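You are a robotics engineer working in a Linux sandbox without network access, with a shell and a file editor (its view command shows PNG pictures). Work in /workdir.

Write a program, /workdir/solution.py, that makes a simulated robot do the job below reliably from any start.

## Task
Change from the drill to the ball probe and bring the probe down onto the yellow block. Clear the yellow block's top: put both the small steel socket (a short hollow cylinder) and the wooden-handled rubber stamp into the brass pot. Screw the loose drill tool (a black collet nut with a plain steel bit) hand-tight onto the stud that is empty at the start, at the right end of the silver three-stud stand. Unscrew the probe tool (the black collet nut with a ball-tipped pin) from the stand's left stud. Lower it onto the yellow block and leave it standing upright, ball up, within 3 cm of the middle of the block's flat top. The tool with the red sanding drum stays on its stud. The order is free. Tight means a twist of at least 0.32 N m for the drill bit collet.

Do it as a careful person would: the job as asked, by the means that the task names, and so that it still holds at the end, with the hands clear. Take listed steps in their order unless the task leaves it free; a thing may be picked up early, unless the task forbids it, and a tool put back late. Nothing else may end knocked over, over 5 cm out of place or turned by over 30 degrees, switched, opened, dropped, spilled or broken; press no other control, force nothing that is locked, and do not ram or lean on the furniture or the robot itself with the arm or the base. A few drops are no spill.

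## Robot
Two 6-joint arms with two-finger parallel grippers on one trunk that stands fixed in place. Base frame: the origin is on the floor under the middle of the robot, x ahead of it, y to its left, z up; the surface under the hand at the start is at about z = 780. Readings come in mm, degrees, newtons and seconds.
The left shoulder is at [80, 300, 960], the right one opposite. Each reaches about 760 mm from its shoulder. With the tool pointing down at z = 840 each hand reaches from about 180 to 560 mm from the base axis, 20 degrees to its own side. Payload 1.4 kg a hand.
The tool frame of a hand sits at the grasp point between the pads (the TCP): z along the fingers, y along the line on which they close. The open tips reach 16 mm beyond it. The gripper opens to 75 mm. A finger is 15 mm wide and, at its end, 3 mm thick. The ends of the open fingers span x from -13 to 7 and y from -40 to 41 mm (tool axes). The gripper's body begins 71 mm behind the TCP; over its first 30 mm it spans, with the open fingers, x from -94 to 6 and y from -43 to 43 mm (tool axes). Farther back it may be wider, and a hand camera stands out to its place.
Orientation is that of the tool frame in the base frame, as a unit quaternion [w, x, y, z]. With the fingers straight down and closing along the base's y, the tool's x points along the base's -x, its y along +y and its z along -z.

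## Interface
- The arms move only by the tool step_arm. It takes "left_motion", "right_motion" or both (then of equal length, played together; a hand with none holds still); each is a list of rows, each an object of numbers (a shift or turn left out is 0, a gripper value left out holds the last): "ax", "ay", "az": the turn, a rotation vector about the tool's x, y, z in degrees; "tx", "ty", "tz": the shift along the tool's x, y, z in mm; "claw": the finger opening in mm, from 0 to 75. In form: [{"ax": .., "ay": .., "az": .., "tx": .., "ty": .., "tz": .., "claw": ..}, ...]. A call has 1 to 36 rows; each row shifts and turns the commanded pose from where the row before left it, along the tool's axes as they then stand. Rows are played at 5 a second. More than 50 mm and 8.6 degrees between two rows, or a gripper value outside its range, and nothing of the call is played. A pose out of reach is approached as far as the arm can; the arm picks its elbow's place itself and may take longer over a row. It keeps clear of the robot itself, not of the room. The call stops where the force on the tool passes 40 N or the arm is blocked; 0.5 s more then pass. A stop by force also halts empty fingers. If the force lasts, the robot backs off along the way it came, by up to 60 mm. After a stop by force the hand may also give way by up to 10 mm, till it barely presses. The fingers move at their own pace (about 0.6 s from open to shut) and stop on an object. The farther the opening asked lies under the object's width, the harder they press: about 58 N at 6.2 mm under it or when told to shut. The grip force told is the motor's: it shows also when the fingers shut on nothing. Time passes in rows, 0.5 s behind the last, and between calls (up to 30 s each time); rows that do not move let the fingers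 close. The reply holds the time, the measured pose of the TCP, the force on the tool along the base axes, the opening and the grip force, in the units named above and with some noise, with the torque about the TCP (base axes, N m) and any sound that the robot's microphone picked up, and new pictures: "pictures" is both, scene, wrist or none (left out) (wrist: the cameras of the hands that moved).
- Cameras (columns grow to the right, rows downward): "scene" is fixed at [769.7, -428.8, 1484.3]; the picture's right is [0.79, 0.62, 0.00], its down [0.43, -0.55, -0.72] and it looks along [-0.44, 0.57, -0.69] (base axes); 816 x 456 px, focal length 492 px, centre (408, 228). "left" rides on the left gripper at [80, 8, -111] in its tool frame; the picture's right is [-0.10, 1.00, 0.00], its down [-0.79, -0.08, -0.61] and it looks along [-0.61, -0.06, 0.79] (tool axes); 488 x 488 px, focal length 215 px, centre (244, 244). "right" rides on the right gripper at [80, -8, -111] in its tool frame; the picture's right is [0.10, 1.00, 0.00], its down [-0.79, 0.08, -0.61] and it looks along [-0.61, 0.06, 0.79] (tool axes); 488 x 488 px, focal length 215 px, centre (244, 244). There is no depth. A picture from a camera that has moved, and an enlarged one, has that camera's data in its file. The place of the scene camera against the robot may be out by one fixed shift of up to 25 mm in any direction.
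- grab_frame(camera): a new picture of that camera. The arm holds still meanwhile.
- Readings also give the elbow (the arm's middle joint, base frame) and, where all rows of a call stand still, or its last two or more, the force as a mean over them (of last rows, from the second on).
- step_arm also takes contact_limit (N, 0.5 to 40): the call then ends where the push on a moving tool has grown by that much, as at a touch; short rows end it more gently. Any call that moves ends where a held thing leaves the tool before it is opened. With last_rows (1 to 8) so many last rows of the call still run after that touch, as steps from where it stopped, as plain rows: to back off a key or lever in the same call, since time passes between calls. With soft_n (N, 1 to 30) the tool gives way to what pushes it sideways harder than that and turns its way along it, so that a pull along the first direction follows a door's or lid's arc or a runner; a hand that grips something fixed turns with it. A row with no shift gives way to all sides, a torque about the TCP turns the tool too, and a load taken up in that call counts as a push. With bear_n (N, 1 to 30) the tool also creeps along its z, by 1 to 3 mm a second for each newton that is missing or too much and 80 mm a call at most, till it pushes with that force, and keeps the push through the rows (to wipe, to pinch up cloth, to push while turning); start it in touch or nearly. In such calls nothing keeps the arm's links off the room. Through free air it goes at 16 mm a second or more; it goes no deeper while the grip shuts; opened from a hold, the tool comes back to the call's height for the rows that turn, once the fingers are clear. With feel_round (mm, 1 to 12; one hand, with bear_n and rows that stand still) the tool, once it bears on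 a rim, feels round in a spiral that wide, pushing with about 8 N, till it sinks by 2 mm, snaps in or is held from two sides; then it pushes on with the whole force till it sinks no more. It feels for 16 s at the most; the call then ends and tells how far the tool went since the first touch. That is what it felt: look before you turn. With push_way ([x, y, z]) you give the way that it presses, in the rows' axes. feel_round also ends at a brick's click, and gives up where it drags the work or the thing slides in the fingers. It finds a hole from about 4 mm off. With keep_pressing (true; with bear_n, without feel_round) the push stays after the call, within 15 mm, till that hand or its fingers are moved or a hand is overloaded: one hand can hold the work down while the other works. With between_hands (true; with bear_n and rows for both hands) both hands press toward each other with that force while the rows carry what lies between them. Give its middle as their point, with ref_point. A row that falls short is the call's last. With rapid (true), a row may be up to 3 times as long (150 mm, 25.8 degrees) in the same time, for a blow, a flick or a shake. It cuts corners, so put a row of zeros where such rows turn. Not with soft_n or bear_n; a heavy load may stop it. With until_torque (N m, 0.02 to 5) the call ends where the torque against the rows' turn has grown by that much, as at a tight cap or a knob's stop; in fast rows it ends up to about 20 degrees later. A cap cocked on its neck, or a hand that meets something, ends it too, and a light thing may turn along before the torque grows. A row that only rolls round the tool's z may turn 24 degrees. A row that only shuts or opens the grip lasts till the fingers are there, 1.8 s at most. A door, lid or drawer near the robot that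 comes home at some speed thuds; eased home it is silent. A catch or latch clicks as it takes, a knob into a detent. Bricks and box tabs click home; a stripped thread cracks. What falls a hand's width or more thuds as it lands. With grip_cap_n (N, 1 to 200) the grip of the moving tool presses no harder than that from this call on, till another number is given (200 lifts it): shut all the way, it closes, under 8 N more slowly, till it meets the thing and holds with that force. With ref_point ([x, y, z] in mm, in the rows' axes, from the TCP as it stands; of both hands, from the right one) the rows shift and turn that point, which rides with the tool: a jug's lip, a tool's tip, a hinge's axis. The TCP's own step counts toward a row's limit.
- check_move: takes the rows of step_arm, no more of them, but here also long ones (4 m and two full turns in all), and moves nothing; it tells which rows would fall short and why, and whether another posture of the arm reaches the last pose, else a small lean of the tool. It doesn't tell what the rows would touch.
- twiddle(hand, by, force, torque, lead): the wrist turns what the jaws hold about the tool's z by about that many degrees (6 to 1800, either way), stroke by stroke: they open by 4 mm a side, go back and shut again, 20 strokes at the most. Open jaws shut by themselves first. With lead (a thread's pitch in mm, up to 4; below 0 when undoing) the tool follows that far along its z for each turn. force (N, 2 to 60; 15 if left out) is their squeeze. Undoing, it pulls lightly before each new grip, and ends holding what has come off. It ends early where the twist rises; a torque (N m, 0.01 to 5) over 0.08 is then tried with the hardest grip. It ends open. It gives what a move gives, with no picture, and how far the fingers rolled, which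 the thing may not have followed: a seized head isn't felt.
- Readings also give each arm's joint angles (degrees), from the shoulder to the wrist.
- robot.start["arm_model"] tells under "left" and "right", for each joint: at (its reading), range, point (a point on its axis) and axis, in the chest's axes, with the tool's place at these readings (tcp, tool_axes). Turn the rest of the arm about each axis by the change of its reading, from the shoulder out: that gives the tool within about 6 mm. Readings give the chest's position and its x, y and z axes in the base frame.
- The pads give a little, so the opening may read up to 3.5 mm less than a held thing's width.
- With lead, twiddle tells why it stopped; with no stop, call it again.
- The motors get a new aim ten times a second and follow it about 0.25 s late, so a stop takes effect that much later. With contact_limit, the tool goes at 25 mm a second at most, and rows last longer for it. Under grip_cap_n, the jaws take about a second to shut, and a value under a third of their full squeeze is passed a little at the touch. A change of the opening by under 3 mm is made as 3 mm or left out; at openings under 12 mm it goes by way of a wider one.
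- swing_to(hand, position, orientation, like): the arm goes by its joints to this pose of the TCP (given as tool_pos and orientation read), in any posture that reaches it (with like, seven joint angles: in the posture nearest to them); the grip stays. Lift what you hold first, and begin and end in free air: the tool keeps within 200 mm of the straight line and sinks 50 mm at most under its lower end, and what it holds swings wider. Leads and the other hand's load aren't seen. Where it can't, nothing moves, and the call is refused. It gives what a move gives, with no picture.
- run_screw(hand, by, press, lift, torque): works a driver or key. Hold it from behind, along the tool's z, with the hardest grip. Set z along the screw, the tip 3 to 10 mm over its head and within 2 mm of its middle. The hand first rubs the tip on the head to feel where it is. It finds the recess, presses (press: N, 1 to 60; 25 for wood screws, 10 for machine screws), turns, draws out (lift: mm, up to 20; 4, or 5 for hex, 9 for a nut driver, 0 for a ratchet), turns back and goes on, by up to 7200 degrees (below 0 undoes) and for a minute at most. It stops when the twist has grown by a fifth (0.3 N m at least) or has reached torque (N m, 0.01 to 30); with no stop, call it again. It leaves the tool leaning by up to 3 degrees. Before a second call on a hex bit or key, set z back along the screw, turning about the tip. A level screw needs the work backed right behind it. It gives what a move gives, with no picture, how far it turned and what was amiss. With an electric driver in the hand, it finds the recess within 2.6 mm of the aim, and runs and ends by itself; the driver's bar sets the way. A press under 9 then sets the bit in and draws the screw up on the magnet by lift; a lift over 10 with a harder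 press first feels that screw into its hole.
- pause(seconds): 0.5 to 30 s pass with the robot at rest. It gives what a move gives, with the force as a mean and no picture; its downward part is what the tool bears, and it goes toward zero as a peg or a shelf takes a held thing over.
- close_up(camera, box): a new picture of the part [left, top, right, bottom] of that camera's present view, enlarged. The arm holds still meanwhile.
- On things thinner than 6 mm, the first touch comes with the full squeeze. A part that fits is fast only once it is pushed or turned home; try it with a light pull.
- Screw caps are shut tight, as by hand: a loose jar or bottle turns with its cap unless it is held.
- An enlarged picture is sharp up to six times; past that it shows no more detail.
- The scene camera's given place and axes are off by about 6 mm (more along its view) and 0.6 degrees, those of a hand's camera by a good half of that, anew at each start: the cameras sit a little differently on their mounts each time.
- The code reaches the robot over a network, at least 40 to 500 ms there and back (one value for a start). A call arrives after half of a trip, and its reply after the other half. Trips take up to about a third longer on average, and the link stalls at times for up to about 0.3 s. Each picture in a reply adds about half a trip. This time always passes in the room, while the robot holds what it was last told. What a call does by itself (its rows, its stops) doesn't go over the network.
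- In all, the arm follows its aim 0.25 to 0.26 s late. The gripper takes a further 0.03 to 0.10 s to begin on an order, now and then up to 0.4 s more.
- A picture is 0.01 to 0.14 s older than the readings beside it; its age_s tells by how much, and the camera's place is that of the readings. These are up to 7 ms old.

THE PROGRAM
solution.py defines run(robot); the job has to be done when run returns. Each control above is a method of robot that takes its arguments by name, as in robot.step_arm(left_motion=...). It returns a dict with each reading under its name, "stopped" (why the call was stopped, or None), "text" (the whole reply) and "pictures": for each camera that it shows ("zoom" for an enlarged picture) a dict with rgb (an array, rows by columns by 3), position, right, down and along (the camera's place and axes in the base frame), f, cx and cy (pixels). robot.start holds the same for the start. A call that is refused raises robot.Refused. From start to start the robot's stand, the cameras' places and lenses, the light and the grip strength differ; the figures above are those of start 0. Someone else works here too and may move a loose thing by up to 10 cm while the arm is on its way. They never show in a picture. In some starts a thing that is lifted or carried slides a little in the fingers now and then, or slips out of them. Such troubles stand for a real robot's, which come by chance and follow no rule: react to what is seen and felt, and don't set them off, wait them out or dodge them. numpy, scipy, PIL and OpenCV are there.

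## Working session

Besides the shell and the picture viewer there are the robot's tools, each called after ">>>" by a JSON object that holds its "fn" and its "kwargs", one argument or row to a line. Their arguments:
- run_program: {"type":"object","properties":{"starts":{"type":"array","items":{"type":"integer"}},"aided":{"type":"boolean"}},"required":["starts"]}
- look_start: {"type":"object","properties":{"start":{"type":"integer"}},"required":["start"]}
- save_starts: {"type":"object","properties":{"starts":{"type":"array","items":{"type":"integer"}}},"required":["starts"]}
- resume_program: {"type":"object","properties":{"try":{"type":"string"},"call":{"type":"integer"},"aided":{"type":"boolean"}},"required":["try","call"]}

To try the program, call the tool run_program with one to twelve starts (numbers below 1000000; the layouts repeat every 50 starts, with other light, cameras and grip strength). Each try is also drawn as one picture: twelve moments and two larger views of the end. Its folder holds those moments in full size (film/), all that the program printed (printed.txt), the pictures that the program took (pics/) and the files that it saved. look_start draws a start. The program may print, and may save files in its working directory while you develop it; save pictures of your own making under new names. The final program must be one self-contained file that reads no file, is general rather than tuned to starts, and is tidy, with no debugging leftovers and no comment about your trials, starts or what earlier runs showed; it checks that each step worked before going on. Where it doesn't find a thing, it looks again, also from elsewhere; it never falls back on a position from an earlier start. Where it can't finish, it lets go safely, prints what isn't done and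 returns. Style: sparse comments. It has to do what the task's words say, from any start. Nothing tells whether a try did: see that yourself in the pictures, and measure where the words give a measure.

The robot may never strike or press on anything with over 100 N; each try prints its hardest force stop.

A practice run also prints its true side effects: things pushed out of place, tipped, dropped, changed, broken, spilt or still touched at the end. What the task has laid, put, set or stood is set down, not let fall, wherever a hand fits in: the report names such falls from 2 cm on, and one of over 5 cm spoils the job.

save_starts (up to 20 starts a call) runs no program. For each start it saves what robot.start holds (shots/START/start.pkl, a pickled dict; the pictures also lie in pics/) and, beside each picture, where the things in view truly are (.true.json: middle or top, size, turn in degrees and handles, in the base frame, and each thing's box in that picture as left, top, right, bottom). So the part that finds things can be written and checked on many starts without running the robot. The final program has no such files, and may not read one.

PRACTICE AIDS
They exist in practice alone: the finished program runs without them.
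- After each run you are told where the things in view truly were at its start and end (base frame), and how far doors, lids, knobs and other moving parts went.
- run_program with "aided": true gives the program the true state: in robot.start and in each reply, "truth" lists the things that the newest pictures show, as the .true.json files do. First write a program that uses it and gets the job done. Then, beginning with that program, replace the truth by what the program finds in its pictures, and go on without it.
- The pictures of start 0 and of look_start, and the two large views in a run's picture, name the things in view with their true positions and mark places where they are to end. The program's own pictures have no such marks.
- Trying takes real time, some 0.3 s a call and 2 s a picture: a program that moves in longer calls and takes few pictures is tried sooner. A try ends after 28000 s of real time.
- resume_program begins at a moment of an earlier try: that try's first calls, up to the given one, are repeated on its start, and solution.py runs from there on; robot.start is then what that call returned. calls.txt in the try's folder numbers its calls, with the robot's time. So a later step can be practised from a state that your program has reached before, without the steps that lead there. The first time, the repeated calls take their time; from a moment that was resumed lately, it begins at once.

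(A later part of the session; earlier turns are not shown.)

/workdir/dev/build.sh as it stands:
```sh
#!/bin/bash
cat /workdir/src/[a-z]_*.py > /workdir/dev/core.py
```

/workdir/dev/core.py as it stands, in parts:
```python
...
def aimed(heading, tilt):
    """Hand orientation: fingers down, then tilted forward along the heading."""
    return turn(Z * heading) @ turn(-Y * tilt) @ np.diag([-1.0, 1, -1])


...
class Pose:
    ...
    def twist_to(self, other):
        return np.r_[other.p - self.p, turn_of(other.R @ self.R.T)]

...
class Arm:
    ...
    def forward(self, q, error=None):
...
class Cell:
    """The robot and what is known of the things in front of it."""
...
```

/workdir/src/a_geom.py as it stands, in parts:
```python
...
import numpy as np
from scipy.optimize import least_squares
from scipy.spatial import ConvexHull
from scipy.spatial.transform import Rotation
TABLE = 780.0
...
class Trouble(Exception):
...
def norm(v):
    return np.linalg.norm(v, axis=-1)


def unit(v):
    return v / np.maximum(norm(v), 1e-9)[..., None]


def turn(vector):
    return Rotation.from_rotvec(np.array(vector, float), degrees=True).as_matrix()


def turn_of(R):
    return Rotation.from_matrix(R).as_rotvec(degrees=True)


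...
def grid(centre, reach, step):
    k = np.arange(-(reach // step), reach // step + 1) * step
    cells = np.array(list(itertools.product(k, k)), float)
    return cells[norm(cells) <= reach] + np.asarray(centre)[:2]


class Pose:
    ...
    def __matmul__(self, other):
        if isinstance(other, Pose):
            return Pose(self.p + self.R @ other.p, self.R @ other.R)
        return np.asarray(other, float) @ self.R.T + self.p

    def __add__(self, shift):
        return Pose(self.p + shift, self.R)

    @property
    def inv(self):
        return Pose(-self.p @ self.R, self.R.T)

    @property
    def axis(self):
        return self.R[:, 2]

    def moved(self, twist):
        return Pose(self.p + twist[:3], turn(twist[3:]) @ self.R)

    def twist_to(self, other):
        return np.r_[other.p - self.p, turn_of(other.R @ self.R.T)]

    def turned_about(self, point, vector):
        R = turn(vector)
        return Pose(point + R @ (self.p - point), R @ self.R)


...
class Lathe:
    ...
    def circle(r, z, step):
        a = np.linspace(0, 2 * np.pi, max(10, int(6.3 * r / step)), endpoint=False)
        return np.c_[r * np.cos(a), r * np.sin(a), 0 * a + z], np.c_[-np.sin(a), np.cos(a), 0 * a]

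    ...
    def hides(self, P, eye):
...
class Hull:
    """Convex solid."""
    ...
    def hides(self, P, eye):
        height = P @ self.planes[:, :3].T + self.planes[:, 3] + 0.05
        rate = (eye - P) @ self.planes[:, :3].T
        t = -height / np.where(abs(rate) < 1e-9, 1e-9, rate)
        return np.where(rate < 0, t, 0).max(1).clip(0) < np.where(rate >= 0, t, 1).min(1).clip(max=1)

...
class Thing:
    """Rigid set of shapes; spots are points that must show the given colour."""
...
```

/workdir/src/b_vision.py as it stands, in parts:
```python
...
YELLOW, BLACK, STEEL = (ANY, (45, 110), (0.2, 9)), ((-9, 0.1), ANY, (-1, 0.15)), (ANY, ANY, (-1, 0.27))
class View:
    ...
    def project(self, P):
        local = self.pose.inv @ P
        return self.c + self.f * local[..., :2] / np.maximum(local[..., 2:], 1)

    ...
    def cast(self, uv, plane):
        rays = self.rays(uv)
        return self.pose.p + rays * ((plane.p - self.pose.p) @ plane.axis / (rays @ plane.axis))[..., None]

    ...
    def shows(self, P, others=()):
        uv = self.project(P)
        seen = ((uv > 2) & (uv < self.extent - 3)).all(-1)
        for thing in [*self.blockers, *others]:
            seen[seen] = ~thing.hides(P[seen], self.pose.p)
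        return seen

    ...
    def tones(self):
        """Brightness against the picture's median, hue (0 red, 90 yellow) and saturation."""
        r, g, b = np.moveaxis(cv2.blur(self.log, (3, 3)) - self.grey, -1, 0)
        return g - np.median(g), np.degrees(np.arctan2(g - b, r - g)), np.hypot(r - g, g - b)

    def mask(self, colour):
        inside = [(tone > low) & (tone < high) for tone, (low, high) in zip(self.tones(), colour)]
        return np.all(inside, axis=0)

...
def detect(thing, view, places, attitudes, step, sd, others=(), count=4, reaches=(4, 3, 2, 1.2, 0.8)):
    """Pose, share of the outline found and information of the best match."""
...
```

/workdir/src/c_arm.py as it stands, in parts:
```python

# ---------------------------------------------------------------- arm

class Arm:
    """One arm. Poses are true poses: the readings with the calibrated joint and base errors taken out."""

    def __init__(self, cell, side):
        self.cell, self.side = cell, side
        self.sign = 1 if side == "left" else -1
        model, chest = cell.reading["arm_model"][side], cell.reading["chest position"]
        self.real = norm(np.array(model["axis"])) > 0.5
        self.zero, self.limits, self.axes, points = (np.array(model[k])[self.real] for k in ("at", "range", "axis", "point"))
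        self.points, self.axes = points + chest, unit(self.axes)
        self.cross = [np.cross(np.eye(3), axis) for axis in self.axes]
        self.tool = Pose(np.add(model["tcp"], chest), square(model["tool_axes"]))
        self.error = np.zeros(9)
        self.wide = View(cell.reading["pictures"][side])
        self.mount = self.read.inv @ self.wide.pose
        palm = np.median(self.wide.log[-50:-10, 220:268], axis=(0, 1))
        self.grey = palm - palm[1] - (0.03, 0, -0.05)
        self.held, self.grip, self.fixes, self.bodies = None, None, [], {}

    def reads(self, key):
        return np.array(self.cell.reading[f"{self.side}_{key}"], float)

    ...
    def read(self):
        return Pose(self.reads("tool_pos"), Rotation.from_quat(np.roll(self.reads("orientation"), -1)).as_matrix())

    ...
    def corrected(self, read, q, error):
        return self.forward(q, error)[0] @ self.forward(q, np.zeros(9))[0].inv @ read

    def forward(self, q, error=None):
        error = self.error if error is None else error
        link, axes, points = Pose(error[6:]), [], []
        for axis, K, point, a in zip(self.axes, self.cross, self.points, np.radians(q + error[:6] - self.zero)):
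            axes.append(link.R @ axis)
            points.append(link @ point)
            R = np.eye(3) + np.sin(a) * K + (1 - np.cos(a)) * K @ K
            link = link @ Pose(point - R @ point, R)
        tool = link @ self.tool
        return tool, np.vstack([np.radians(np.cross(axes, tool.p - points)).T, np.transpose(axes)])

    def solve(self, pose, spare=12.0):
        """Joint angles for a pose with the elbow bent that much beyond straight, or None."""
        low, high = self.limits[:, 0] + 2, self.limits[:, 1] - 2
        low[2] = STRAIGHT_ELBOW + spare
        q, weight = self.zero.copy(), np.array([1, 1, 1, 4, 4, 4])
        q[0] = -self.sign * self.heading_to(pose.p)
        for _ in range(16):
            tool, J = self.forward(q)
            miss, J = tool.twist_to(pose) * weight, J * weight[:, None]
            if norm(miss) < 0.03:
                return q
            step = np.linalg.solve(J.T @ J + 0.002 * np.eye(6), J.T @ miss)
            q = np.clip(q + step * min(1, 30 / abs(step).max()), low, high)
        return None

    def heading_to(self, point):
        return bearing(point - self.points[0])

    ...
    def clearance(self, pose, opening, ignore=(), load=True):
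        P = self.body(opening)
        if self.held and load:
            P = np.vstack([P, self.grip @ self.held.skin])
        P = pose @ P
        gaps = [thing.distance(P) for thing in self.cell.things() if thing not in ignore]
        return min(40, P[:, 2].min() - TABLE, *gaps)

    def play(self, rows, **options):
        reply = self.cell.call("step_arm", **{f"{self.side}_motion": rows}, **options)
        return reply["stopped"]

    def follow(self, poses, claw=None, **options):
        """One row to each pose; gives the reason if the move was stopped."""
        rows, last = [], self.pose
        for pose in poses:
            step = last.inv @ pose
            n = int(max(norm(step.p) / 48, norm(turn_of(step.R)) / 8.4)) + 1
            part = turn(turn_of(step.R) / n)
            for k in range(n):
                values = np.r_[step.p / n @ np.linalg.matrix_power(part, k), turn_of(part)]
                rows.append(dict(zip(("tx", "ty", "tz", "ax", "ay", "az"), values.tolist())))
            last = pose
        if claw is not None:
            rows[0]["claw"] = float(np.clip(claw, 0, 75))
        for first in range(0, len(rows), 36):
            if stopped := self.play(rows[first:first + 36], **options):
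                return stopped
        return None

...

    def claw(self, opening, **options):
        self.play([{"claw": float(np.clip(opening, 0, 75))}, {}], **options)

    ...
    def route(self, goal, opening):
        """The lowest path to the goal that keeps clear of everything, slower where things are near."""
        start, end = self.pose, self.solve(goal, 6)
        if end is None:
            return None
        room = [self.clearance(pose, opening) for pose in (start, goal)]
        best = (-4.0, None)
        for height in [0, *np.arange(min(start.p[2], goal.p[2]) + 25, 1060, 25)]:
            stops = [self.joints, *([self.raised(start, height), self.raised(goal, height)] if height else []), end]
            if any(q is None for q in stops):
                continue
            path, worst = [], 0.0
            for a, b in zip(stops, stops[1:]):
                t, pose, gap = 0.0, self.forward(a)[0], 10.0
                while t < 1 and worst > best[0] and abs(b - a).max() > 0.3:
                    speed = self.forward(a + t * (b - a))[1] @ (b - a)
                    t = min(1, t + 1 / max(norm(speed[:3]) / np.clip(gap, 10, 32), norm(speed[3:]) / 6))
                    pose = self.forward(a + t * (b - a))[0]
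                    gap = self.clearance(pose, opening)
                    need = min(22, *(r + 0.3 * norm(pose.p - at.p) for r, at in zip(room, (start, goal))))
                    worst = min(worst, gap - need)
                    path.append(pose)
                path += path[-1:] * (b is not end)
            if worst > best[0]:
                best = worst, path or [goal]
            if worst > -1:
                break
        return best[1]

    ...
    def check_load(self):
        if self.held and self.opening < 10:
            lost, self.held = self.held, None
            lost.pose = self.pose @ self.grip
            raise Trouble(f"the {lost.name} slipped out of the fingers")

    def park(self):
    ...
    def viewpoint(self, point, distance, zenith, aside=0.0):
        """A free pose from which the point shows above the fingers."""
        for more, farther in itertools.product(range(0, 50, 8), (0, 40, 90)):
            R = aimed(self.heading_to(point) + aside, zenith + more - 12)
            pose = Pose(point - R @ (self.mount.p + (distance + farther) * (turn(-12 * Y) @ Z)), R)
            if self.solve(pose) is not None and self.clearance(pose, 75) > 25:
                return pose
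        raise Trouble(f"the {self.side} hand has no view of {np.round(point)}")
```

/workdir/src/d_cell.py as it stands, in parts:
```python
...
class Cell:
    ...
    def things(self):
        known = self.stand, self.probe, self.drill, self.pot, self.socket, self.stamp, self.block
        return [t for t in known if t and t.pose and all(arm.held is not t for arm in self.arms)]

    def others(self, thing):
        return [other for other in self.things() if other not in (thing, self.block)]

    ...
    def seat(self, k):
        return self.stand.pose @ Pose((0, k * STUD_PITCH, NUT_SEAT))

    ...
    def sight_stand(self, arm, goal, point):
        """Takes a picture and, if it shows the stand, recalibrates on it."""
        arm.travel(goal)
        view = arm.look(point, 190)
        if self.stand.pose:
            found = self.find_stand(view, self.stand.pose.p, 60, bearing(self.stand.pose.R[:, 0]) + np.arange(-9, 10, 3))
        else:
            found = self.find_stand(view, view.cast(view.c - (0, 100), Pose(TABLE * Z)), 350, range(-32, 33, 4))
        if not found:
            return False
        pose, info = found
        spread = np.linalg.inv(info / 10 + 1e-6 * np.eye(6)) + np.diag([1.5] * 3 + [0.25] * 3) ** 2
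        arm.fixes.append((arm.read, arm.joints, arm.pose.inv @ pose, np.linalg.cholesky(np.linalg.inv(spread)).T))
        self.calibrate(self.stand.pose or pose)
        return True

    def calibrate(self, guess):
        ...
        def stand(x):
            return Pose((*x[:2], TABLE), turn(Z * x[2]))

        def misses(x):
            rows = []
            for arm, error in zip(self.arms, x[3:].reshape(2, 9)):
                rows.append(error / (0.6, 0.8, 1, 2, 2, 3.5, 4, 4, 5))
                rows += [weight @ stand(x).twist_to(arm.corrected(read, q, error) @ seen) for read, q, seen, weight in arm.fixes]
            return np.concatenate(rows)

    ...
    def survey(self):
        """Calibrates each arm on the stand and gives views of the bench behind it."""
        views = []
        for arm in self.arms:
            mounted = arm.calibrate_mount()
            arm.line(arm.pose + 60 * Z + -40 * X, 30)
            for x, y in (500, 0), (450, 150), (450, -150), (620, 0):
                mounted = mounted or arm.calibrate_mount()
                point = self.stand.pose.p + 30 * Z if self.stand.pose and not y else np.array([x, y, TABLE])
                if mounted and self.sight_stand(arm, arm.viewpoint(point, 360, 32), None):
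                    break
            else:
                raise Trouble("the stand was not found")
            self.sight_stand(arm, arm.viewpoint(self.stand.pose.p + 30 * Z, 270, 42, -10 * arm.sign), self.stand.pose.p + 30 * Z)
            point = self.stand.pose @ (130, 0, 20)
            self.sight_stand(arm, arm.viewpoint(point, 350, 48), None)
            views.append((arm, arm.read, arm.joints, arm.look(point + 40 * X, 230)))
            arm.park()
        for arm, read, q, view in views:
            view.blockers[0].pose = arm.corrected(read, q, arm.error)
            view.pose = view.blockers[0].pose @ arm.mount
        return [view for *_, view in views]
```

View /workdir/pics/v.jpg

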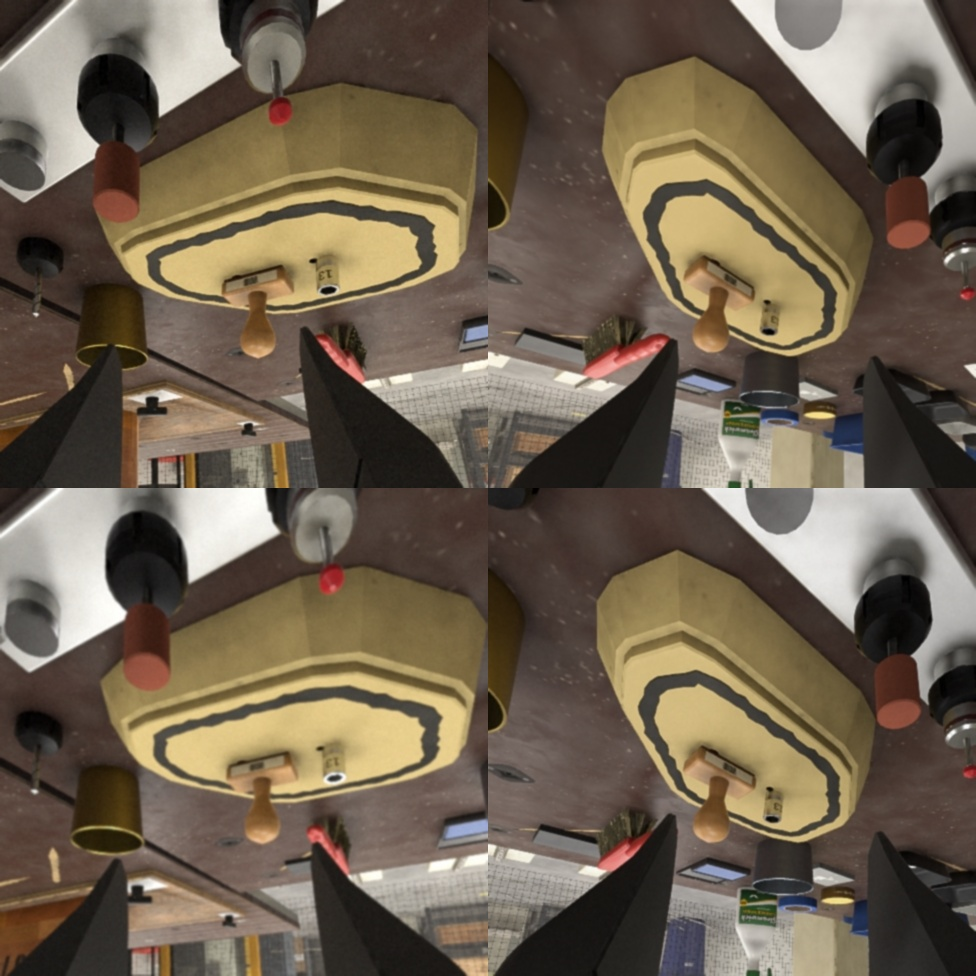

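```bash
cd /workdir; cat > /tmp/k.py <<'E'
import sys; sys.path.insert(0,'/workdir/dev')
import pickle,numpy as np
from core import *
np.set_printoptions(precision=2,suppress=True,linewidth=200)
start,calls=pickle.load(open('/workdir/runs/007_start1/calls.pkl','rb'))
class R: pass
r=R(); r.start=start
c=Cell(r)
for n,k,rep in calls:
    if n!='step_arm': continue
    c.reading.update(rep)
    a=c.left if 'left_motion' in k else c.right
    print(a.side,a.joints,a.forward(a.joints,np.zeros(9))[0].twist_to(a.read))
print(start['arm_model']['right']); print(calls[1][2].keys())
E
python3 /tmp/k.py
```

```text
left [-0.1 16.  94.4 70.5 89.8 -0.2] [ 0.23  0.29  0.3  -0.03  0.02 -0.13]
left [35.4 35.1 49.8 74.7 90.2  1.1] [-0.15 -0.05  0.26 -0.02 -0.01  0.01]
left [ 25.4  20.8  88.3  44.   86.2 -11.6] [ 0.01 -0.11 -0.08  0.04  0.12 -0.01]
left [22.9 24.4 76.4 44.2 91.  -0.2] [ 0.19 -0.27 -0.05 -0.    0.06  0.04]
left [-14.9  -4.7 106.3  68.9  92.7  -1.3] [ 0.17  0.01  0.24  0.01 -0.04  0.01]
left [-14.9  -6.7 110.5  68.9  90.8  -2.2] [ 0.03  0.08  0.2  -0.04 -0.01 -0.1 ]
right [-0.2 16.  94.4 68.9 89.7 -0.2] [ 0.01  0.13 -0.03  0.05  0.12  0.01]
right [41.4 31.1 54.5 66.2 90.4  1.2] [-0.19  0.26  0.27 -0.02  0.01 -0.04]
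right [40.5 39.1 57.1 50.4 82.9 -8.3] [ 0.2  -0.14 -0.21 -0.06  0.01 -0.05]
right [34.8 39.  54.3 47.8 88.   1. ] [-0.38  0.1  -0.34 -0.07  0.19  0.06]
right [-13.8  -6.3 115.6  58.4  85.4   0.7] [ 0.26 -0.22  0.21 -0.05 -0.01  0.02]
right [-14.9  -9.1 112.7  63.   87.5   0.2] [-0.23  0.39  0.39  0.05  0.04  0.13]
right [34.3 44.  55.7 50.8 97.8 10.9] [ 0.07  0.19  0.47  0.04 -0.03 -0.05]
right [35.3 45.4 57.2 48.4 95.  13.5] [ 0.47 -0.07  0.14 -0.09  0.01 -0.03]
right [35.1 45.5 59.8 46.9 93.8 13.4] [-0.    0.41  0.31 -0.01 -0.11  0.03]
right [35.1 45.4 59.8 46.9 93.8 13.4] [ 0.32 -0.14 -0.09 -0.07 -0.03  0.03]
right [34.9 44.3 60.3 46.6 93.8 13.4] [-0.13  0.23  0.39  0.06 -0.02  0.1 ]
right [35.  44.2 60.  47.2 93.9 13.4] [ 0.05  0.34 -0.02 -0.04  0.07  0.1 ]
right [35.  44.2 59.  47.4 93.9 13.4] [ 0.01  0.09  0.17  0.04 -0.02 -0.06]
right [35.1 44.4 59.  47.5 94.1 13.3] [ 0.63 -0.02  0.22  0.1  -0.09  0.03]
right [35.1 45.2 59.  47.7 94.3 13.4] [ 0.2   0.31  0.18 -0.04 -0.1   0.04]
right [35.  45.4 58.6 47.7 94.2 13.3] [ 0.4  -0.33  0.2  -0.05  0.06 -0.08]
right [34.9 45.4 58.8 47.4 94.2 13. ] [-0.04  0.43  0.35  0.02 -0.06 -0.02]
right [35.  45.3 59.8 46.9 94.2 13.1] [-0.14  0.34 -0.19 -0.02  0.03  0.06]
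right [34.9 45.  59.5 47.3 93.9 13. ] [-0.01  0.12  0.04 -0.06 -0.03 -0.  ]
right [34.9 44.4 59.4 46.8 93.8 13. ] [ 0.08 -0.08 -0.02  0.04  0.1  -0.02]
right [35.  44.3 58.8 47.7 94.  13.3] [-0.09  0.58  0.14  0.11 -0.03 -0.  ]
right [35.1 44.8 58.2 48.  94.  13.3] [ 0.17  0.13  0.09  0.04  0.02 -0.03]
right [35.1 45.1 58.1 47.5 94.  13.3] [ 0.27 -0.03 -0.07  0.02  0.04  0.01]
right [35.2 45.4 59.4 47.2 94.2 13.4] [ 0.33 -0.01  0.01  0.12  0.02 -0.04]
right [35.  45.4 58.2 48.2 94.1 13.4] [ 0.23  0.29 -0.03 -0.02  0.03 -0.  ]
right [35.  45.5 58.1 48.1 94.1 13.4] [ 0.43  0.08  0.76  0.08 -0.11  0.03]
right [35.2 45.3 60.2 46.6 94.3 13.5] [ 0.45  0.02  0.19 -0.01 -0.07  0.04]
right [35.1 44.9 60.2 46.6 94.1 13.4] [ 0.22  0.17  0.81  0.06  0.03 -0.08]
right [35.2 44.6 60.  47.1 94.1 13.3] [ 0.09 -0.19 -0.07  0.    0.11  0.09]
right [35.2 44.2 59.6 47.2 94.1 13.3] [-0.17 -0.07 -0.13 -0.03  0.04  0.  ]
right [35.2 44.2 59.5 47.2 94.1 13.3] [-0.5  -0.01 -0.41  0.03  0.15  0.03]
right [35.3 44.2 59.5 47.1 94.5 13.5] [-0.   -0.09 -0.57 -0.02  0.02 -0.13]
right [35.2 44.4 59.1 47.4 94.4 13.5] [-0.48  0.39 -0.46  0.04  0.13 -0.04]
right [35.2 44.5 60.2 46.1 94.1 13.4] [-0.08  0.14 -0.18 -0.05  0.07  0.13]
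right [35.1 44.7 60.1 46.8 94.1 13.4] [ 0.1   0.49  0.6  -0.   -0.04  0.04]
right [35.3 44.7 60.  46.9 94.1 13.4] [ 0.56 -0.14  0.06  0.08 -0.02 -0.02]
right [35.3 44.7 59.7 47.  94.1 13.4] [ 0.19 -0.42 -0.33 -0.01  0.   -0.01]
right [35.2 44.8 59.7 46.9 94.1 13.4] [-0.11 -0.24 -0.06 -0.01  0.15 -0.03]
right [35.1 44.8 59.7 47.  94.1 13.4] [ 0.08  0.36  0.27 -0.04 -0.06  0.03]
right [35.1 44.8 59.7 47.  94.1 13.4] [ 0.08  0.06 -0.13 -0.06  0.05  0.04]
right [35.1 44.8 60.9 46.3 93.9 13.4] [ 0.37 -0.28  0.22 -0.   -0.   -0.04]
right [35.1 44.7 60.6 46.8 94.1 13.3] [ 0.17 -0.24  0.17  0.13  0.02 -0.07]
right [35.1 44.6 60.5 46.8 94.  13.4] [ 0.35  0.36  0.2   0.05 -0.09 -0.01]
right [35.1 44.5 60.  46.8 94.  13.4] [ 0.39  0.32  0.43  0.02 -0.05  0.05]
{'at': [-0.19, 26.75, 0.0, 93.18, 59.48, 89.71, -0.29], 'range': [[-148.0, 173.0], [-88.0, 118.0], [0.0, 0.0], [2.0, 175.0], [-88.0, 88.0], [2.0, 178.0], [-118.0, 118.0]], 'point': [[60.0, -300.0, -40.9], [80.0, -300.0, 0.0], [80.0, -300.0, 0.0], [198.8, -300.4, 235.7], [441.1, -301.3, 165.5], [481.3, -301.4, 91.9], [442.2, -301.1, 56.2]], 'axis': [[0.0, 0.0, 1.0], [0.0034, 1.0, 0.0], [0.0, 0.0, 0.0], [0.0034, 1.0, 0.0], [0.0034, 1.0, 0.0], [-0.9999, 0.0034, -0.0102], [0.0102, 0.0049, -0.9999]], 'slides': [False, False, False, False, False, False, False], 'tcp': [399.5, -300.5, -75.3], 'tool_axes': [[-0.9999, -0.0016, -0.0102], [-0.0016, 1.0, 0.0049], [0.0102, 0.0049, -0.9999]]}
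dict_keys(['stopped', 'time_s', 'left_tool_pos', 'left_orientation', 'left_contact_force', 'left_moment', 'left_grip_width', 'left_grasp_force', 'left_joint angles', 'left_elbow', 'right_tool_pos', 'right_orientation', 'right_contact_force', 'right_moment', 'right_grip_width', 'right_grasp_force', 'right_joint angles', 'right_elbow', "left joints allow a turn about the tool's z of", 'chest position', 'chest axes', 'truth', 'pictures'])
```

```bash
cd /workdir; python3 - <<'E'
import re
s=open('src/c_arm.py').read()
a=s.index('    @property\n    def joints'); b=s.index('    def forward')
s=s[:a]+'''    @property
    def joints(self):
        q = self.reads("joint angles")[self.real]
        tool, J = self.forward(q, NO_ERROR)
        return q + J[:3].T @ np.linalg.solve(J[:3] @ J[:3].T + 4 * np.eye(3), self.reads("tool_pos") - tool.p)

    @property
    def opening(self):
        return float(self.reads("grip_width"))

    @property
    def pose(self):
        return self.forward(self.joints)[0]

'''+s[b:]
s=s.replace("self.error = np.zeros(9)","self.error, self.lead = NO_ERROR, np.zeros(6)")
s=s.replace("self.mount = self.read.inv @ self.wide.pose","self.mount = self.pose.inv @ self.wide.pose")
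s=s.replace('''# ---------------------------------------------------------------- arm
''','''# ---------------------------------------------------------------- arm

NO_ERROR = np.zeros(9)
SLACK = np.array([0.17, 0.5, 0.2, 0.22, 0.2, 0.2])

''')
s=s.replace('''    def solve(self, pose, spare=12.0):''','''    def solve(self, pose, spare=12.0, q=None):''')
s=s.replace('''        q, weight = self.zero.copy(), np.array([1, 1, 1, 4, 4, 4])
        q[0] = -self.sign * self.heading_to(pose.p)
''','''        weight = np.array([1, 1, 1, 4, 4, 4])
        if q is None:
            q = np.r_[-self.sign * self.heading_to(pose.p), self.zero[1:]]
''')
a=s.index('    def follow'); b=s.index('    def claw')
s=s[:a]+'''    def follow(self, path, claw=None, **options):
        """Runs through joint angles, leading each joint by the slack of its friction; gives the reason if stopped."""
        rows, q = [], self.joints
        last = self.forward(q + self.lead, NO_ERROR)[0]
        for target in path:
            self.lead = np.where(abs(target - q) > 0.03, SLACK * np.sign(target - q), self.lead)
            q, pose = target, self.forward(target + self.lead, NO_ERROR)[0]
            step, last = last.inv @ pose, pose
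            n = int(max(norm(step.p) / 48, norm(turn_of(step.R)) / 8.4)) + 1
            part = turn(turn_of(step.R) / n)
            for k in range(n):
                values = np.r_[step.p / n @ np.linalg.matrix_power(part, k), turn_of(part)]
                rows.append(dict(zip(("tx", "ty", "tz", "ax", "ay", "az"), values.tolist())))
        if claw is not None:
            rows[0]["claw"] = float(np.clip(claw, 0, 75))
        for first in range(0, len(rows), 36):
            if stopped := self.play(rows[first:first + 36], **options):
                return stopped
        return None

    def through(self, poses, **options):
        path = [self.joints]
        for pose in poses:
            path.append(self.solve(pose, -6, path[-1]))
            if path[-1] is None:
                raise Trouble(f"the {self.side} arm does not reach {pose.p.round()}")
        return self.follow(path[1:], **options)

    def line(self, goal, step=15.0, **options):
        start = self.pose
        twist = start.twist_to(goal)
        n = int(max(norm(twist[:3]) / step, norm(twist[3:]) / 6)) + 1
        return self.through([start.moved(twist * (k + 1) / n) for k in range(n)], **options)

    def settle(self, goal, within=1.0, tries=5):
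        """Small moves till the hand is that near, twice that in height."""
        for _ in range(tries):
            if norm(self.pose.twist_to(goal) * (1, 1, 0.5, 1, 1, 0.5)) < within or self.line(goal):
                break

'''+s[b:]
s=s.replace('''                    pose = self.forward(a + t * (b - a))[0]
                    gap = self.clearance(pose, opening)''','''                    path.append(a + t * (b - a))
                    pose = self.forward(path[-1])[0]
                    gap = self.clearance(pose, opening)''').replace('''                    worst = min(worst, gap - need)
                    path.append(pose)
''','''                    worst = min(worst, gap - need)
''').replace("best = worst, path or [goal]","best = worst, path or [end]")
s=s.replace('''        pose = self.pose
        self.wide.pose = pose @ self.mount
''','''        self.wide.pose = self.pose @ self.mount
''')
s=s.replace("turn(-12 * Y) @ Z","turn(-17 * Y) @ Z").replace("zenith + more - 12","zenith + more - 17")
open('src/c_arm.py','w').write(s)

s=open('src/d_cell.py').read()
s=s.replace("arm.fixes.append((arm.read, arm.joints, ","arm.fixes.append((arm.joints, ")
s=s.replace("arm.corrected(read, q, error) @ seen) for read, q, seen, weight","arm.forward(q, error)[0] @ seen) for q, seen, weight")
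s=s.replace("views.append((arm, arm.read, arm.joints,","views.append((arm, arm.joints,").replace("for arm, read, q, view in views","for arm, q, view in views").replace("arm.corrected(read, q, arm.error)","arm.forward(q)[0]")
s+='''
    def find_block(self, views):
        """Finds the block's top as the plane on which its black ring agrees between the two views."""
        rings = [ring_pixels(view, self.things()) for view in views]
        if min(map(len, rings)) < 300:
            return False
        middle = np.mean([view.cast(ring, Pose((TABLE + 55) * Z)).mean(0) for view, ring in zip(views, rings)], axis=0)
        trees = [cKDTree(ring) for ring in rings]

        def plane(x):
            return Pose((*middle[:2], x[0]), turn((*x[1:], 0)))

        def gaps(x):
            return np.concatenate([trees[1 - k].query(views[1 - k].project(views[k].cast(rings[k][::5], plane(x))))[0] for k in (0, 1)])

        guesses = itertools.product(TABLE + np.arange(20, 110, 4.0), (-4, 0, 4), (0,))
        best = minimize(lambda x: np.log1p(gaps(x) ** 2 / 4).mean(), min(guesses, key=lambda x: gaps(x).clip(max=8).mean()), method="Powell")
        top, agree = plane(best.x), gaps(best.x) < 2
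        if agree.mean() < 0.6:
            return False
        ring = top.inv @ np.vstack([view.cast(ring[::5], top) for view, ring in zip(views, rings)])[agree]
        outline = cv2.convexHull(ring[:, :2].astype(np.float32))
        moments = cv2.moments(outline)
        centre = np.array([moments["m10"], moments["m01"], 0]) / moments["m00"]
        self.top, self.rim = top @ Pose(centre), outline[:, 0] - centre[:2].astype(np.float32)
        edge = cv2.approxPolyDP(self.rim, 2, True)[:, 0]
        corners = [self.top @ np.c_[edge + unit(edge) * wider, np.full(len(edge), z)] for wider, z in ((16, 0), (32, -15), (38, -70))]
        self.block = Thing("yellow block", [Hull(np.vstack(corners))], pose=Pose())
        return True

    def inside_ring(self, point):
        return cv2.pointPolygonTest(self.rim, (self.top.inv @ point)[:2].tolist(), True)

    def support(self, point):
        """The surface under a point."""
        if self.inside_ring(point) < -20:
            return Pose((*point[:2], TABLE))
        return self.top @ Pose((self.top.inv @ point) * (1, 1, 0))
'''
open('src/d_cell.py','w').write(s)
s=open('src/a_geom.py').read()
s=s.replace("import least_squares","import least_squares, minimize").replace("import ConvexHull","import ConvexHull, cKDTree")
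open('src/a_geom.py','w').write(s)
s=open('src/b_vision.py').read()
s+='''

def ring_pixels(view, others):
    """Pixels of long dark lines on bright yellow."""
    light = view.tones()[0]
    yellow = view.mask(YELLOW)
    level = np.percentile(light[yellow], 75) if yellow.any() else 0
    yellow &= light > level - 0.45
    disc = cv2.getStructuringElement(cv2.MORPH_ELLIPSE, (27, 27))
    dark = (cv2.morphologyEx(yellow.astype(np.uint8), cv2.MORPH_CLOSE, disc) > 0) & (light < level - 0.55)
    _, labels, stats, _ = cv2.connectedComponentsWithStats(dark.astype(np.uint8))
    uv = np.argwhere(dark & (norm(stats[:, 2:4]) > 70)[labels])[:, ::-1].astype(float)
    return uv[view.shows(view.cast(uv, Pose((TABLE + 55) * Z)), others)]
'''
open('src/b_vision.py','w').write(s)
E
dev/build.sh; cat > /tmp/v.py <<'E'
import sys,os; sys.path.insert(0,'/workdir/dev'); os.chdir('/tmp')
import pickle,numpy as np,cv2,time
from dbg import *
ims=[]
for s in (0,1):
    views,st,truth=pickle.load(open(f'/workdir/runs/007_start{s}/views.pkl','rb'))
    start,calls=pickle.load(open(f'/workdir/runs/007_start{s}/calls.pkl','rb'))
    class R: pass
    r=R(); r.start=start; c=Cell(r); c.stand.pose=st; c.probe.pose=c.seat(1)
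    t=time.time(); print(c.find_block(views),time.time()-t)
    print(st.inv@c.top.p,turn_of(st.R.T@c.top.R),np.ptp(c.rim,axis=0))
    row=[]
    for v in views:
        im=np.clip(np.exp(v.log)-20,0,255).astype(np.uint8)
        uv=ring_pixels(v,c.things()).astype(int); im[uv[:,1],uv[:,0]]=(255,0,255)
        for u,w in v.project(np.vstack([c.block.parts[0][0].corners,c.top.p])).astype(int): cv2.circle(im,(u,w),2,(0,255,0),-1)
        row.append(im)
    ims.append(np.hstack(row))
cv2.imwrite('/workdir/pics/v.jpg',np.vstack(ims)[...,::-1])
E
python3 /tmp/v.py
```

```text
True 0.5769715309143066
[176.2  34.8  52. ] [ 3.8 -0.7 -0.4] [172.  237.7]
True 0.5814039707183838
[176.7  36.4  50.4] [ 4.1 -1.5  1.6] [165.7 235.1]
```

View /workdir/pics/v.jpg

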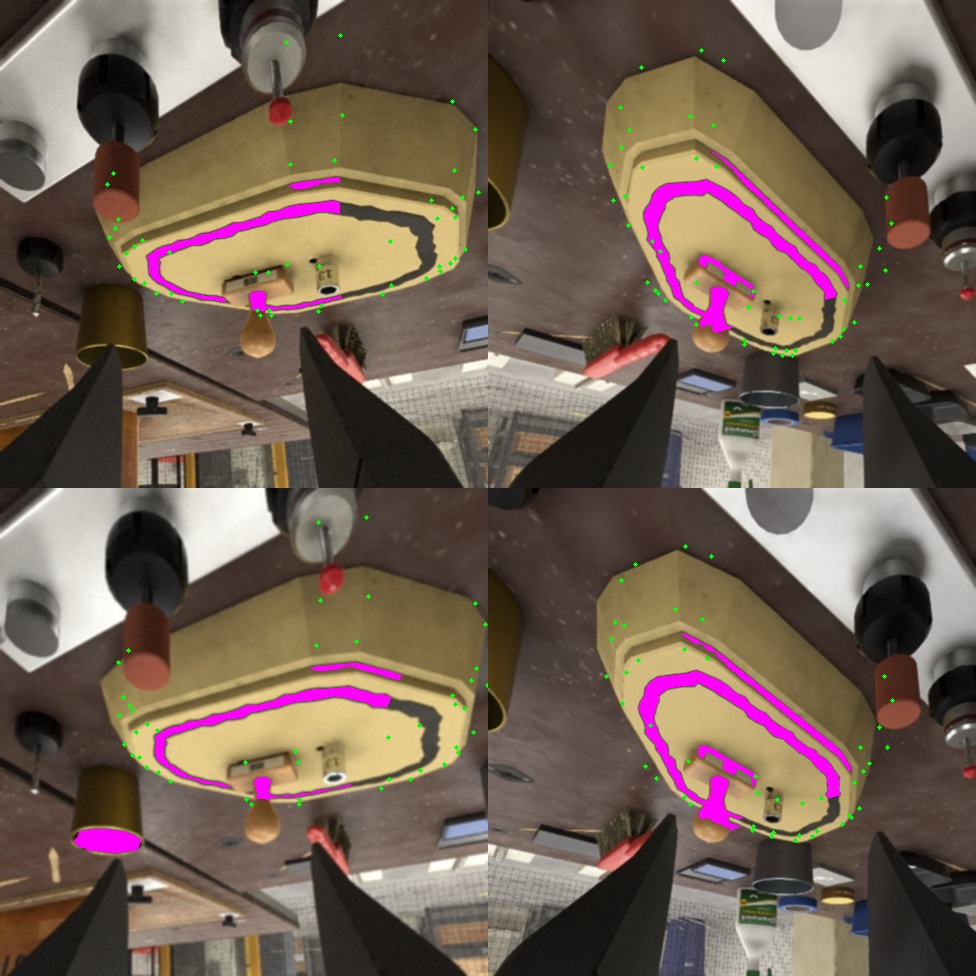

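```bash
cd /workdir; cat > /tmp/v2.py <<'E'
import sys,os; sys.path.insert(0,'/workdir/dev'); os.chdir('/tmp')
import pickle,numpy as np,cv2,time
from dbg import *
np.set_printoptions(precision=2)
views,st,truth=pickle.load(open(f'/workdir/runs/007_start0/views.pkl','rb'))
start,calls=pickle.load(open(f'/workdir/runs/007_start0/calls.pkl','rb'))
class R: pass
r=R(); r.start=start; c=Cell(r); c.stand.pose=st; c.probe.pose=c.seat(1)
v=views[0]
l,h,s=v.tones()
for u,w in ((330,207),(400,215),(425,240),(440,240),(380,240),(258,300),(310,184)): 
    P=v.cast(np.array([[u,w]],float),Pose(835*Z))
    print(u,w,l[w,u],h[w,u],s[w,u],P,[t.hides(P,v.pose.p) for t in v.blockers+c.things()])
E
python3 /tmp/v2.py
```

```text
330 207 -0.26236701011657715 58.548773061137 0.07925029884209216 [[537.05 169.14 835.  ]] [array([False]), array([False]), array([False])]
400 215 -0.20830416679382324 63.95052757260918 0.06833379128860793 [[573.16 212.54 835.  ]] [array([False]), array([False]), array([False])]
425 240 -0.2074124813079834 59.034699700589734 0.06677195592896093 [[616.2  228.73 835.  ]] [array([False]), array([False]), array([False])]
440 240 0.708728551864624 71.13805474425348 0.35451398270505646 [[623.13 239.7  835.  ]] [array([False]), array([False]), array([False])]
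380 240 0.6877481937408447 70.22669302467912 0.35361203083909076 [[595.69 196.27 835.  ]] [array([False]), array([False]), array([False])]
258 300 -0.22962212562561035 55.98890807994802 0.5971212761776591 [[628.37  75.26 835.  ]] [array([False]), array([False]), array([False])]
310 184 -0.09783148765563965 69.46262817474168 0.4538437370933693 [[509.32 162.35 835.  ]] [array([False]), array([False]), array([False])]
```

```bash
cd /workdir; python3 - <<'E'
s=open('src/b_vision.py').read()
s=s.replace('''    light = view.tones()[0]
''','''    light, _, saturation = view.tones()
''').replace("& (light < level - 0.55)","& (light < level - 0.55) & (saturation < 0.26)").replace("long dark lines","long dark grey lines").replace("[:, 2:4]) > 70","[:, 2:4]) > 60")
open('src/b_vision.py','w').write(s)
s=open('src/d_cell.py').read()
a=s.index('    def support')
s=s[:a]+'''    def support(self, point):
        """The surface under a point."""
        if self.inside_ring(point) < -20:
            return Pose((*point[:2], TABLE))
        return self.top @ Pose((self.top.inv @ point) * (1, 1, 0))

    def spot(self, thing, view, near, reach, firm=True):
        """Searches a view for the thing around a place; firm keeps it on the surface that it stands on."""
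        step = float(np.clip(reach / 25, 1.5, thing.size / 7))
        best = None, 0.0
        for plane in [self.top] * (thing is not self.pot) + [Pose(TABLE * Z)]:
            places = plane @ np.pad(grid(plane.inv @ near, reach, step), ((0, 0), (0, 1)))
            over = np.array([self.inside_ring(place) for place in places])
            places = places[over > -15 if plane is self.top else over < -35]
            if len(places):
                attitudes = [plane.R @ turn(Z * yaw) for yaw in (range(0, 180, 12) if thing is self.stamp else [0])]
                sd = [15, 15, 0.3 if firm else 2.5, 1, 1, 15 if thing is self.stamp else 0.01]
                reaches = [r * max(1, step / 3) for r in (4, 3, 2)] + [1.2, 0.8]
                found = detect(thing, view, places, attitudes, step, sd, self.others(thing), reaches=reaches)
                best = max(best, found[:2], key=lambda item: item[1])
        return best
'''
open('src/d_cell.py','w').write(s)
E
dev/build.sh; cat > /tmp/v.py <<'E'
import sys,os; sys.path.insert(0,'/workdir/dev'); os.chdir('/tmp')
import pickle,numpy as np,cv2,time
from dbg import *
ims=[]
for s in (0,1):
    views,st,truth=pickle.load(open(f'/workdir/runs/007_start{s}/views.pkl','rb'))
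    start,calls=pickle.load(open(f'/workdir/runs/007_start{s}/calls.pkl','rb'))
    class R: pass
    r=R(); r.start=start; c=Cell(r); c.stand.pose=st; c.probe.pose=c.seat(1)
    t=time.time(); print(c.find_block(views),time.time()-t)
    print(st.inv@c.top.p,turn_of(st.R.T@c.top.R),np.ptp(c.rim,axis=0))
    row=[]
    for v in views:
        im=np.clip(np.exp(v.log)-20,0,255).astype(np.uint8)
        for th,near,reach in ((c.stamp,c.top.p,130),(c.socket,c.top.p,130),(c.pot,st.p,400),(c.drill,st.p,350)):
            t=time.time(); pose,share=c.spot(th,v,near,reach); print(th.name,pose and st.inv@pose.p,round(share,2),round(time.time()-t,1))
            if pose:
                uv=v.project(th.outline(pose,v.pose.p,.8)[0]).round().astype(int).clip(0,487); im[uv[:,1],uv[:,0]]=(0,255,0)
        row.append(im)
    ims.append(np.hstack(row))
cv2.imwrite('/workdir/pics/v.jpg',np.vstack(ims)[...,::-1])
E
python3 /tmp/v.py
```

```text
True 0.431607723236084
[178.2  31.3  51.8] [ 4.4  1.  -0.4] [160.6 238.3]
stamp [185.9   0.3  49.4] 0.81 0.8
socket [184.1  66.1  54.4] 0.77 0.5
brass pot [ 200.3 -197.6    0. ] 0.84 0.3
drill tool [  89.4 -186.7   -0.1] 0.9 0.6
stamp [183.4   1.4  49.4] 0.92 0.8
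socket [179.6  63.2  54.4] 0.74 0.5
brass pot [ 63.2 -99.3  -0.1] 0.21 0.3
drill tool [252.2 154.5  60.1] 0.43 0.4
True 0.39252400398254395
[176.5  36.6  51.1] [4.8 0.1 1.6] [159.5 234. ]
stamp [186.9   1.   48. ] 0.72 0.8
socket [182.4  67.5  53.6] 0.66 0.5
brass pot [ 197.1 -193.1    0.1] 0.73 0.4
drill tool [  89.1 -185.    -0.1] 0.58 0.6
stamp [186.9   3.6  48.6] 0.84 0.7
socket [184.6  67.3  53.8] 0.92 0.5
brass pot [ 58.4 -95.3  -0.1] 0.23 0.4
drill tool [257.6 132.1  58.8] 0.44 0.5
```

View /workdir/pics/v.jpg

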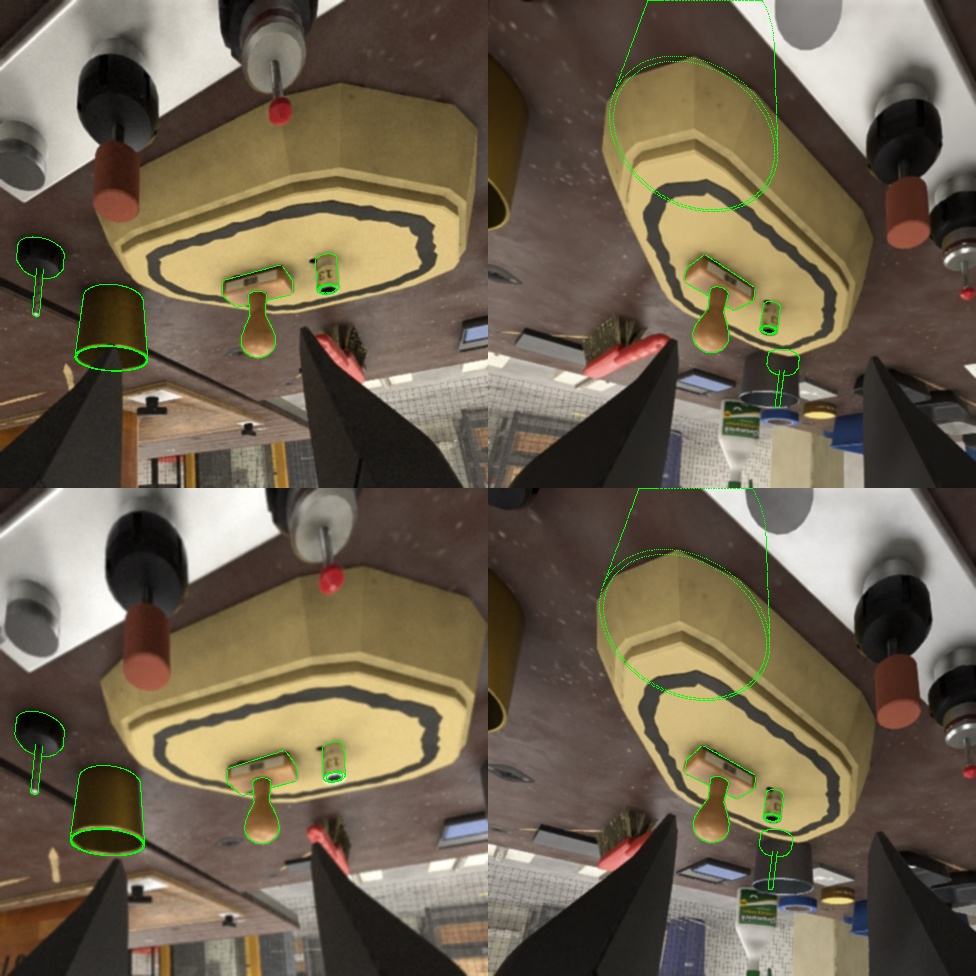

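```bash
cd /workdir; cat > dev/fake.py <<'E'
import sys,os; sys.path.insert(0,'/workdir/dev')
import pickle,numpy as np,cv2,time
from core import *
import core
np.set_printoptions(precision=1,suppress=True,linewidth=220)
class R: pass
def fake(off,cls=None):
    r=R(); r.start=pickle.load(open('/workdir/shots/0/start.pkl','rb')); c=(cls or Cell)(r); o=np.r_[off,0]
    c.stand.pose=Pose(o+(400,80,780)); c.probe.pose=c.seat(1)
    c.top=Pose(o+(580,110,835),turn(4*X))
    c.rim=np.array([(-80,-70),(-45,-118),(45,-118),(80,-70),(80,70),(45,118),(-45,118),(-80,70)],np.float32); edge=c.rim
    corners = [c.top @ np.c_[edge + unit(edge) * wider, np.full(len(edge), z)] for wider, z in ((16, 0), (32, -15), (38, -70))]
    c.block = Thing("yellow block", [Hull(np.vstack(corners))], pose=Pose())
    c.stamp.pose=c.top@Pose((0,-32,0)); c.socket.pose=c.top@Pose((0,34,0)); c.pot.pose=Pose(o+(600,-120,780)); c.drill.pose=Pose(o+(490,-110,780))
    return c
OFFS=[(0,0),(100,0),(50,-50),(50,50),(50,0)]
E
cat > /tmp/p.py <<'E'
from fake import *
PAD=np.array([-1.0,0,10])
def holding(point,h,t):
    R=aimed(h,t); return Pose(point-R@PAD,R)
for off in OFFS:
    c=fake(off); print(off)
    for arm,k,th in ((c.right,-1,c.drill),(c.left,1,c.probe)):
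        pt=c.seat(k)@(0,0,12)
        for t in range(0,36,5):
            s=''
            for h in range(-130,131,10):
                p=holding(pt,h,t); q=arm.solve(p,8)
                g=arm.clearance(p,54,ignore=[th]) 
                s+=' . ' if q is None else '%3d'%min(g,30) if g>4 else ' x '
            print(arm.side[0],'%2d'%t,s)
print('    ',''.join('%3d'%(h//10) for h in range(-130,131,10)))
E
cd dev; python3 /tmp/p.py 2>&1 || PYTHONPATH=/workdir/dev python3 /tmp/p.py
```

```text
Traceback (most recent call last):
  File "/tmp/p.py", line 1, in <module>
    from fake import *
ModuleNotFoundError: No module named 'fake'Traceback (most recent call last):
  File "/tmp/p.py", line 1, in <module>
    from fake import *
  File "/workdir/dev/fake.py", line 2, in <module>
    import pickle,numpy as np,cv2,time
ModuleNotFoundError: No module named 'cv2'
```

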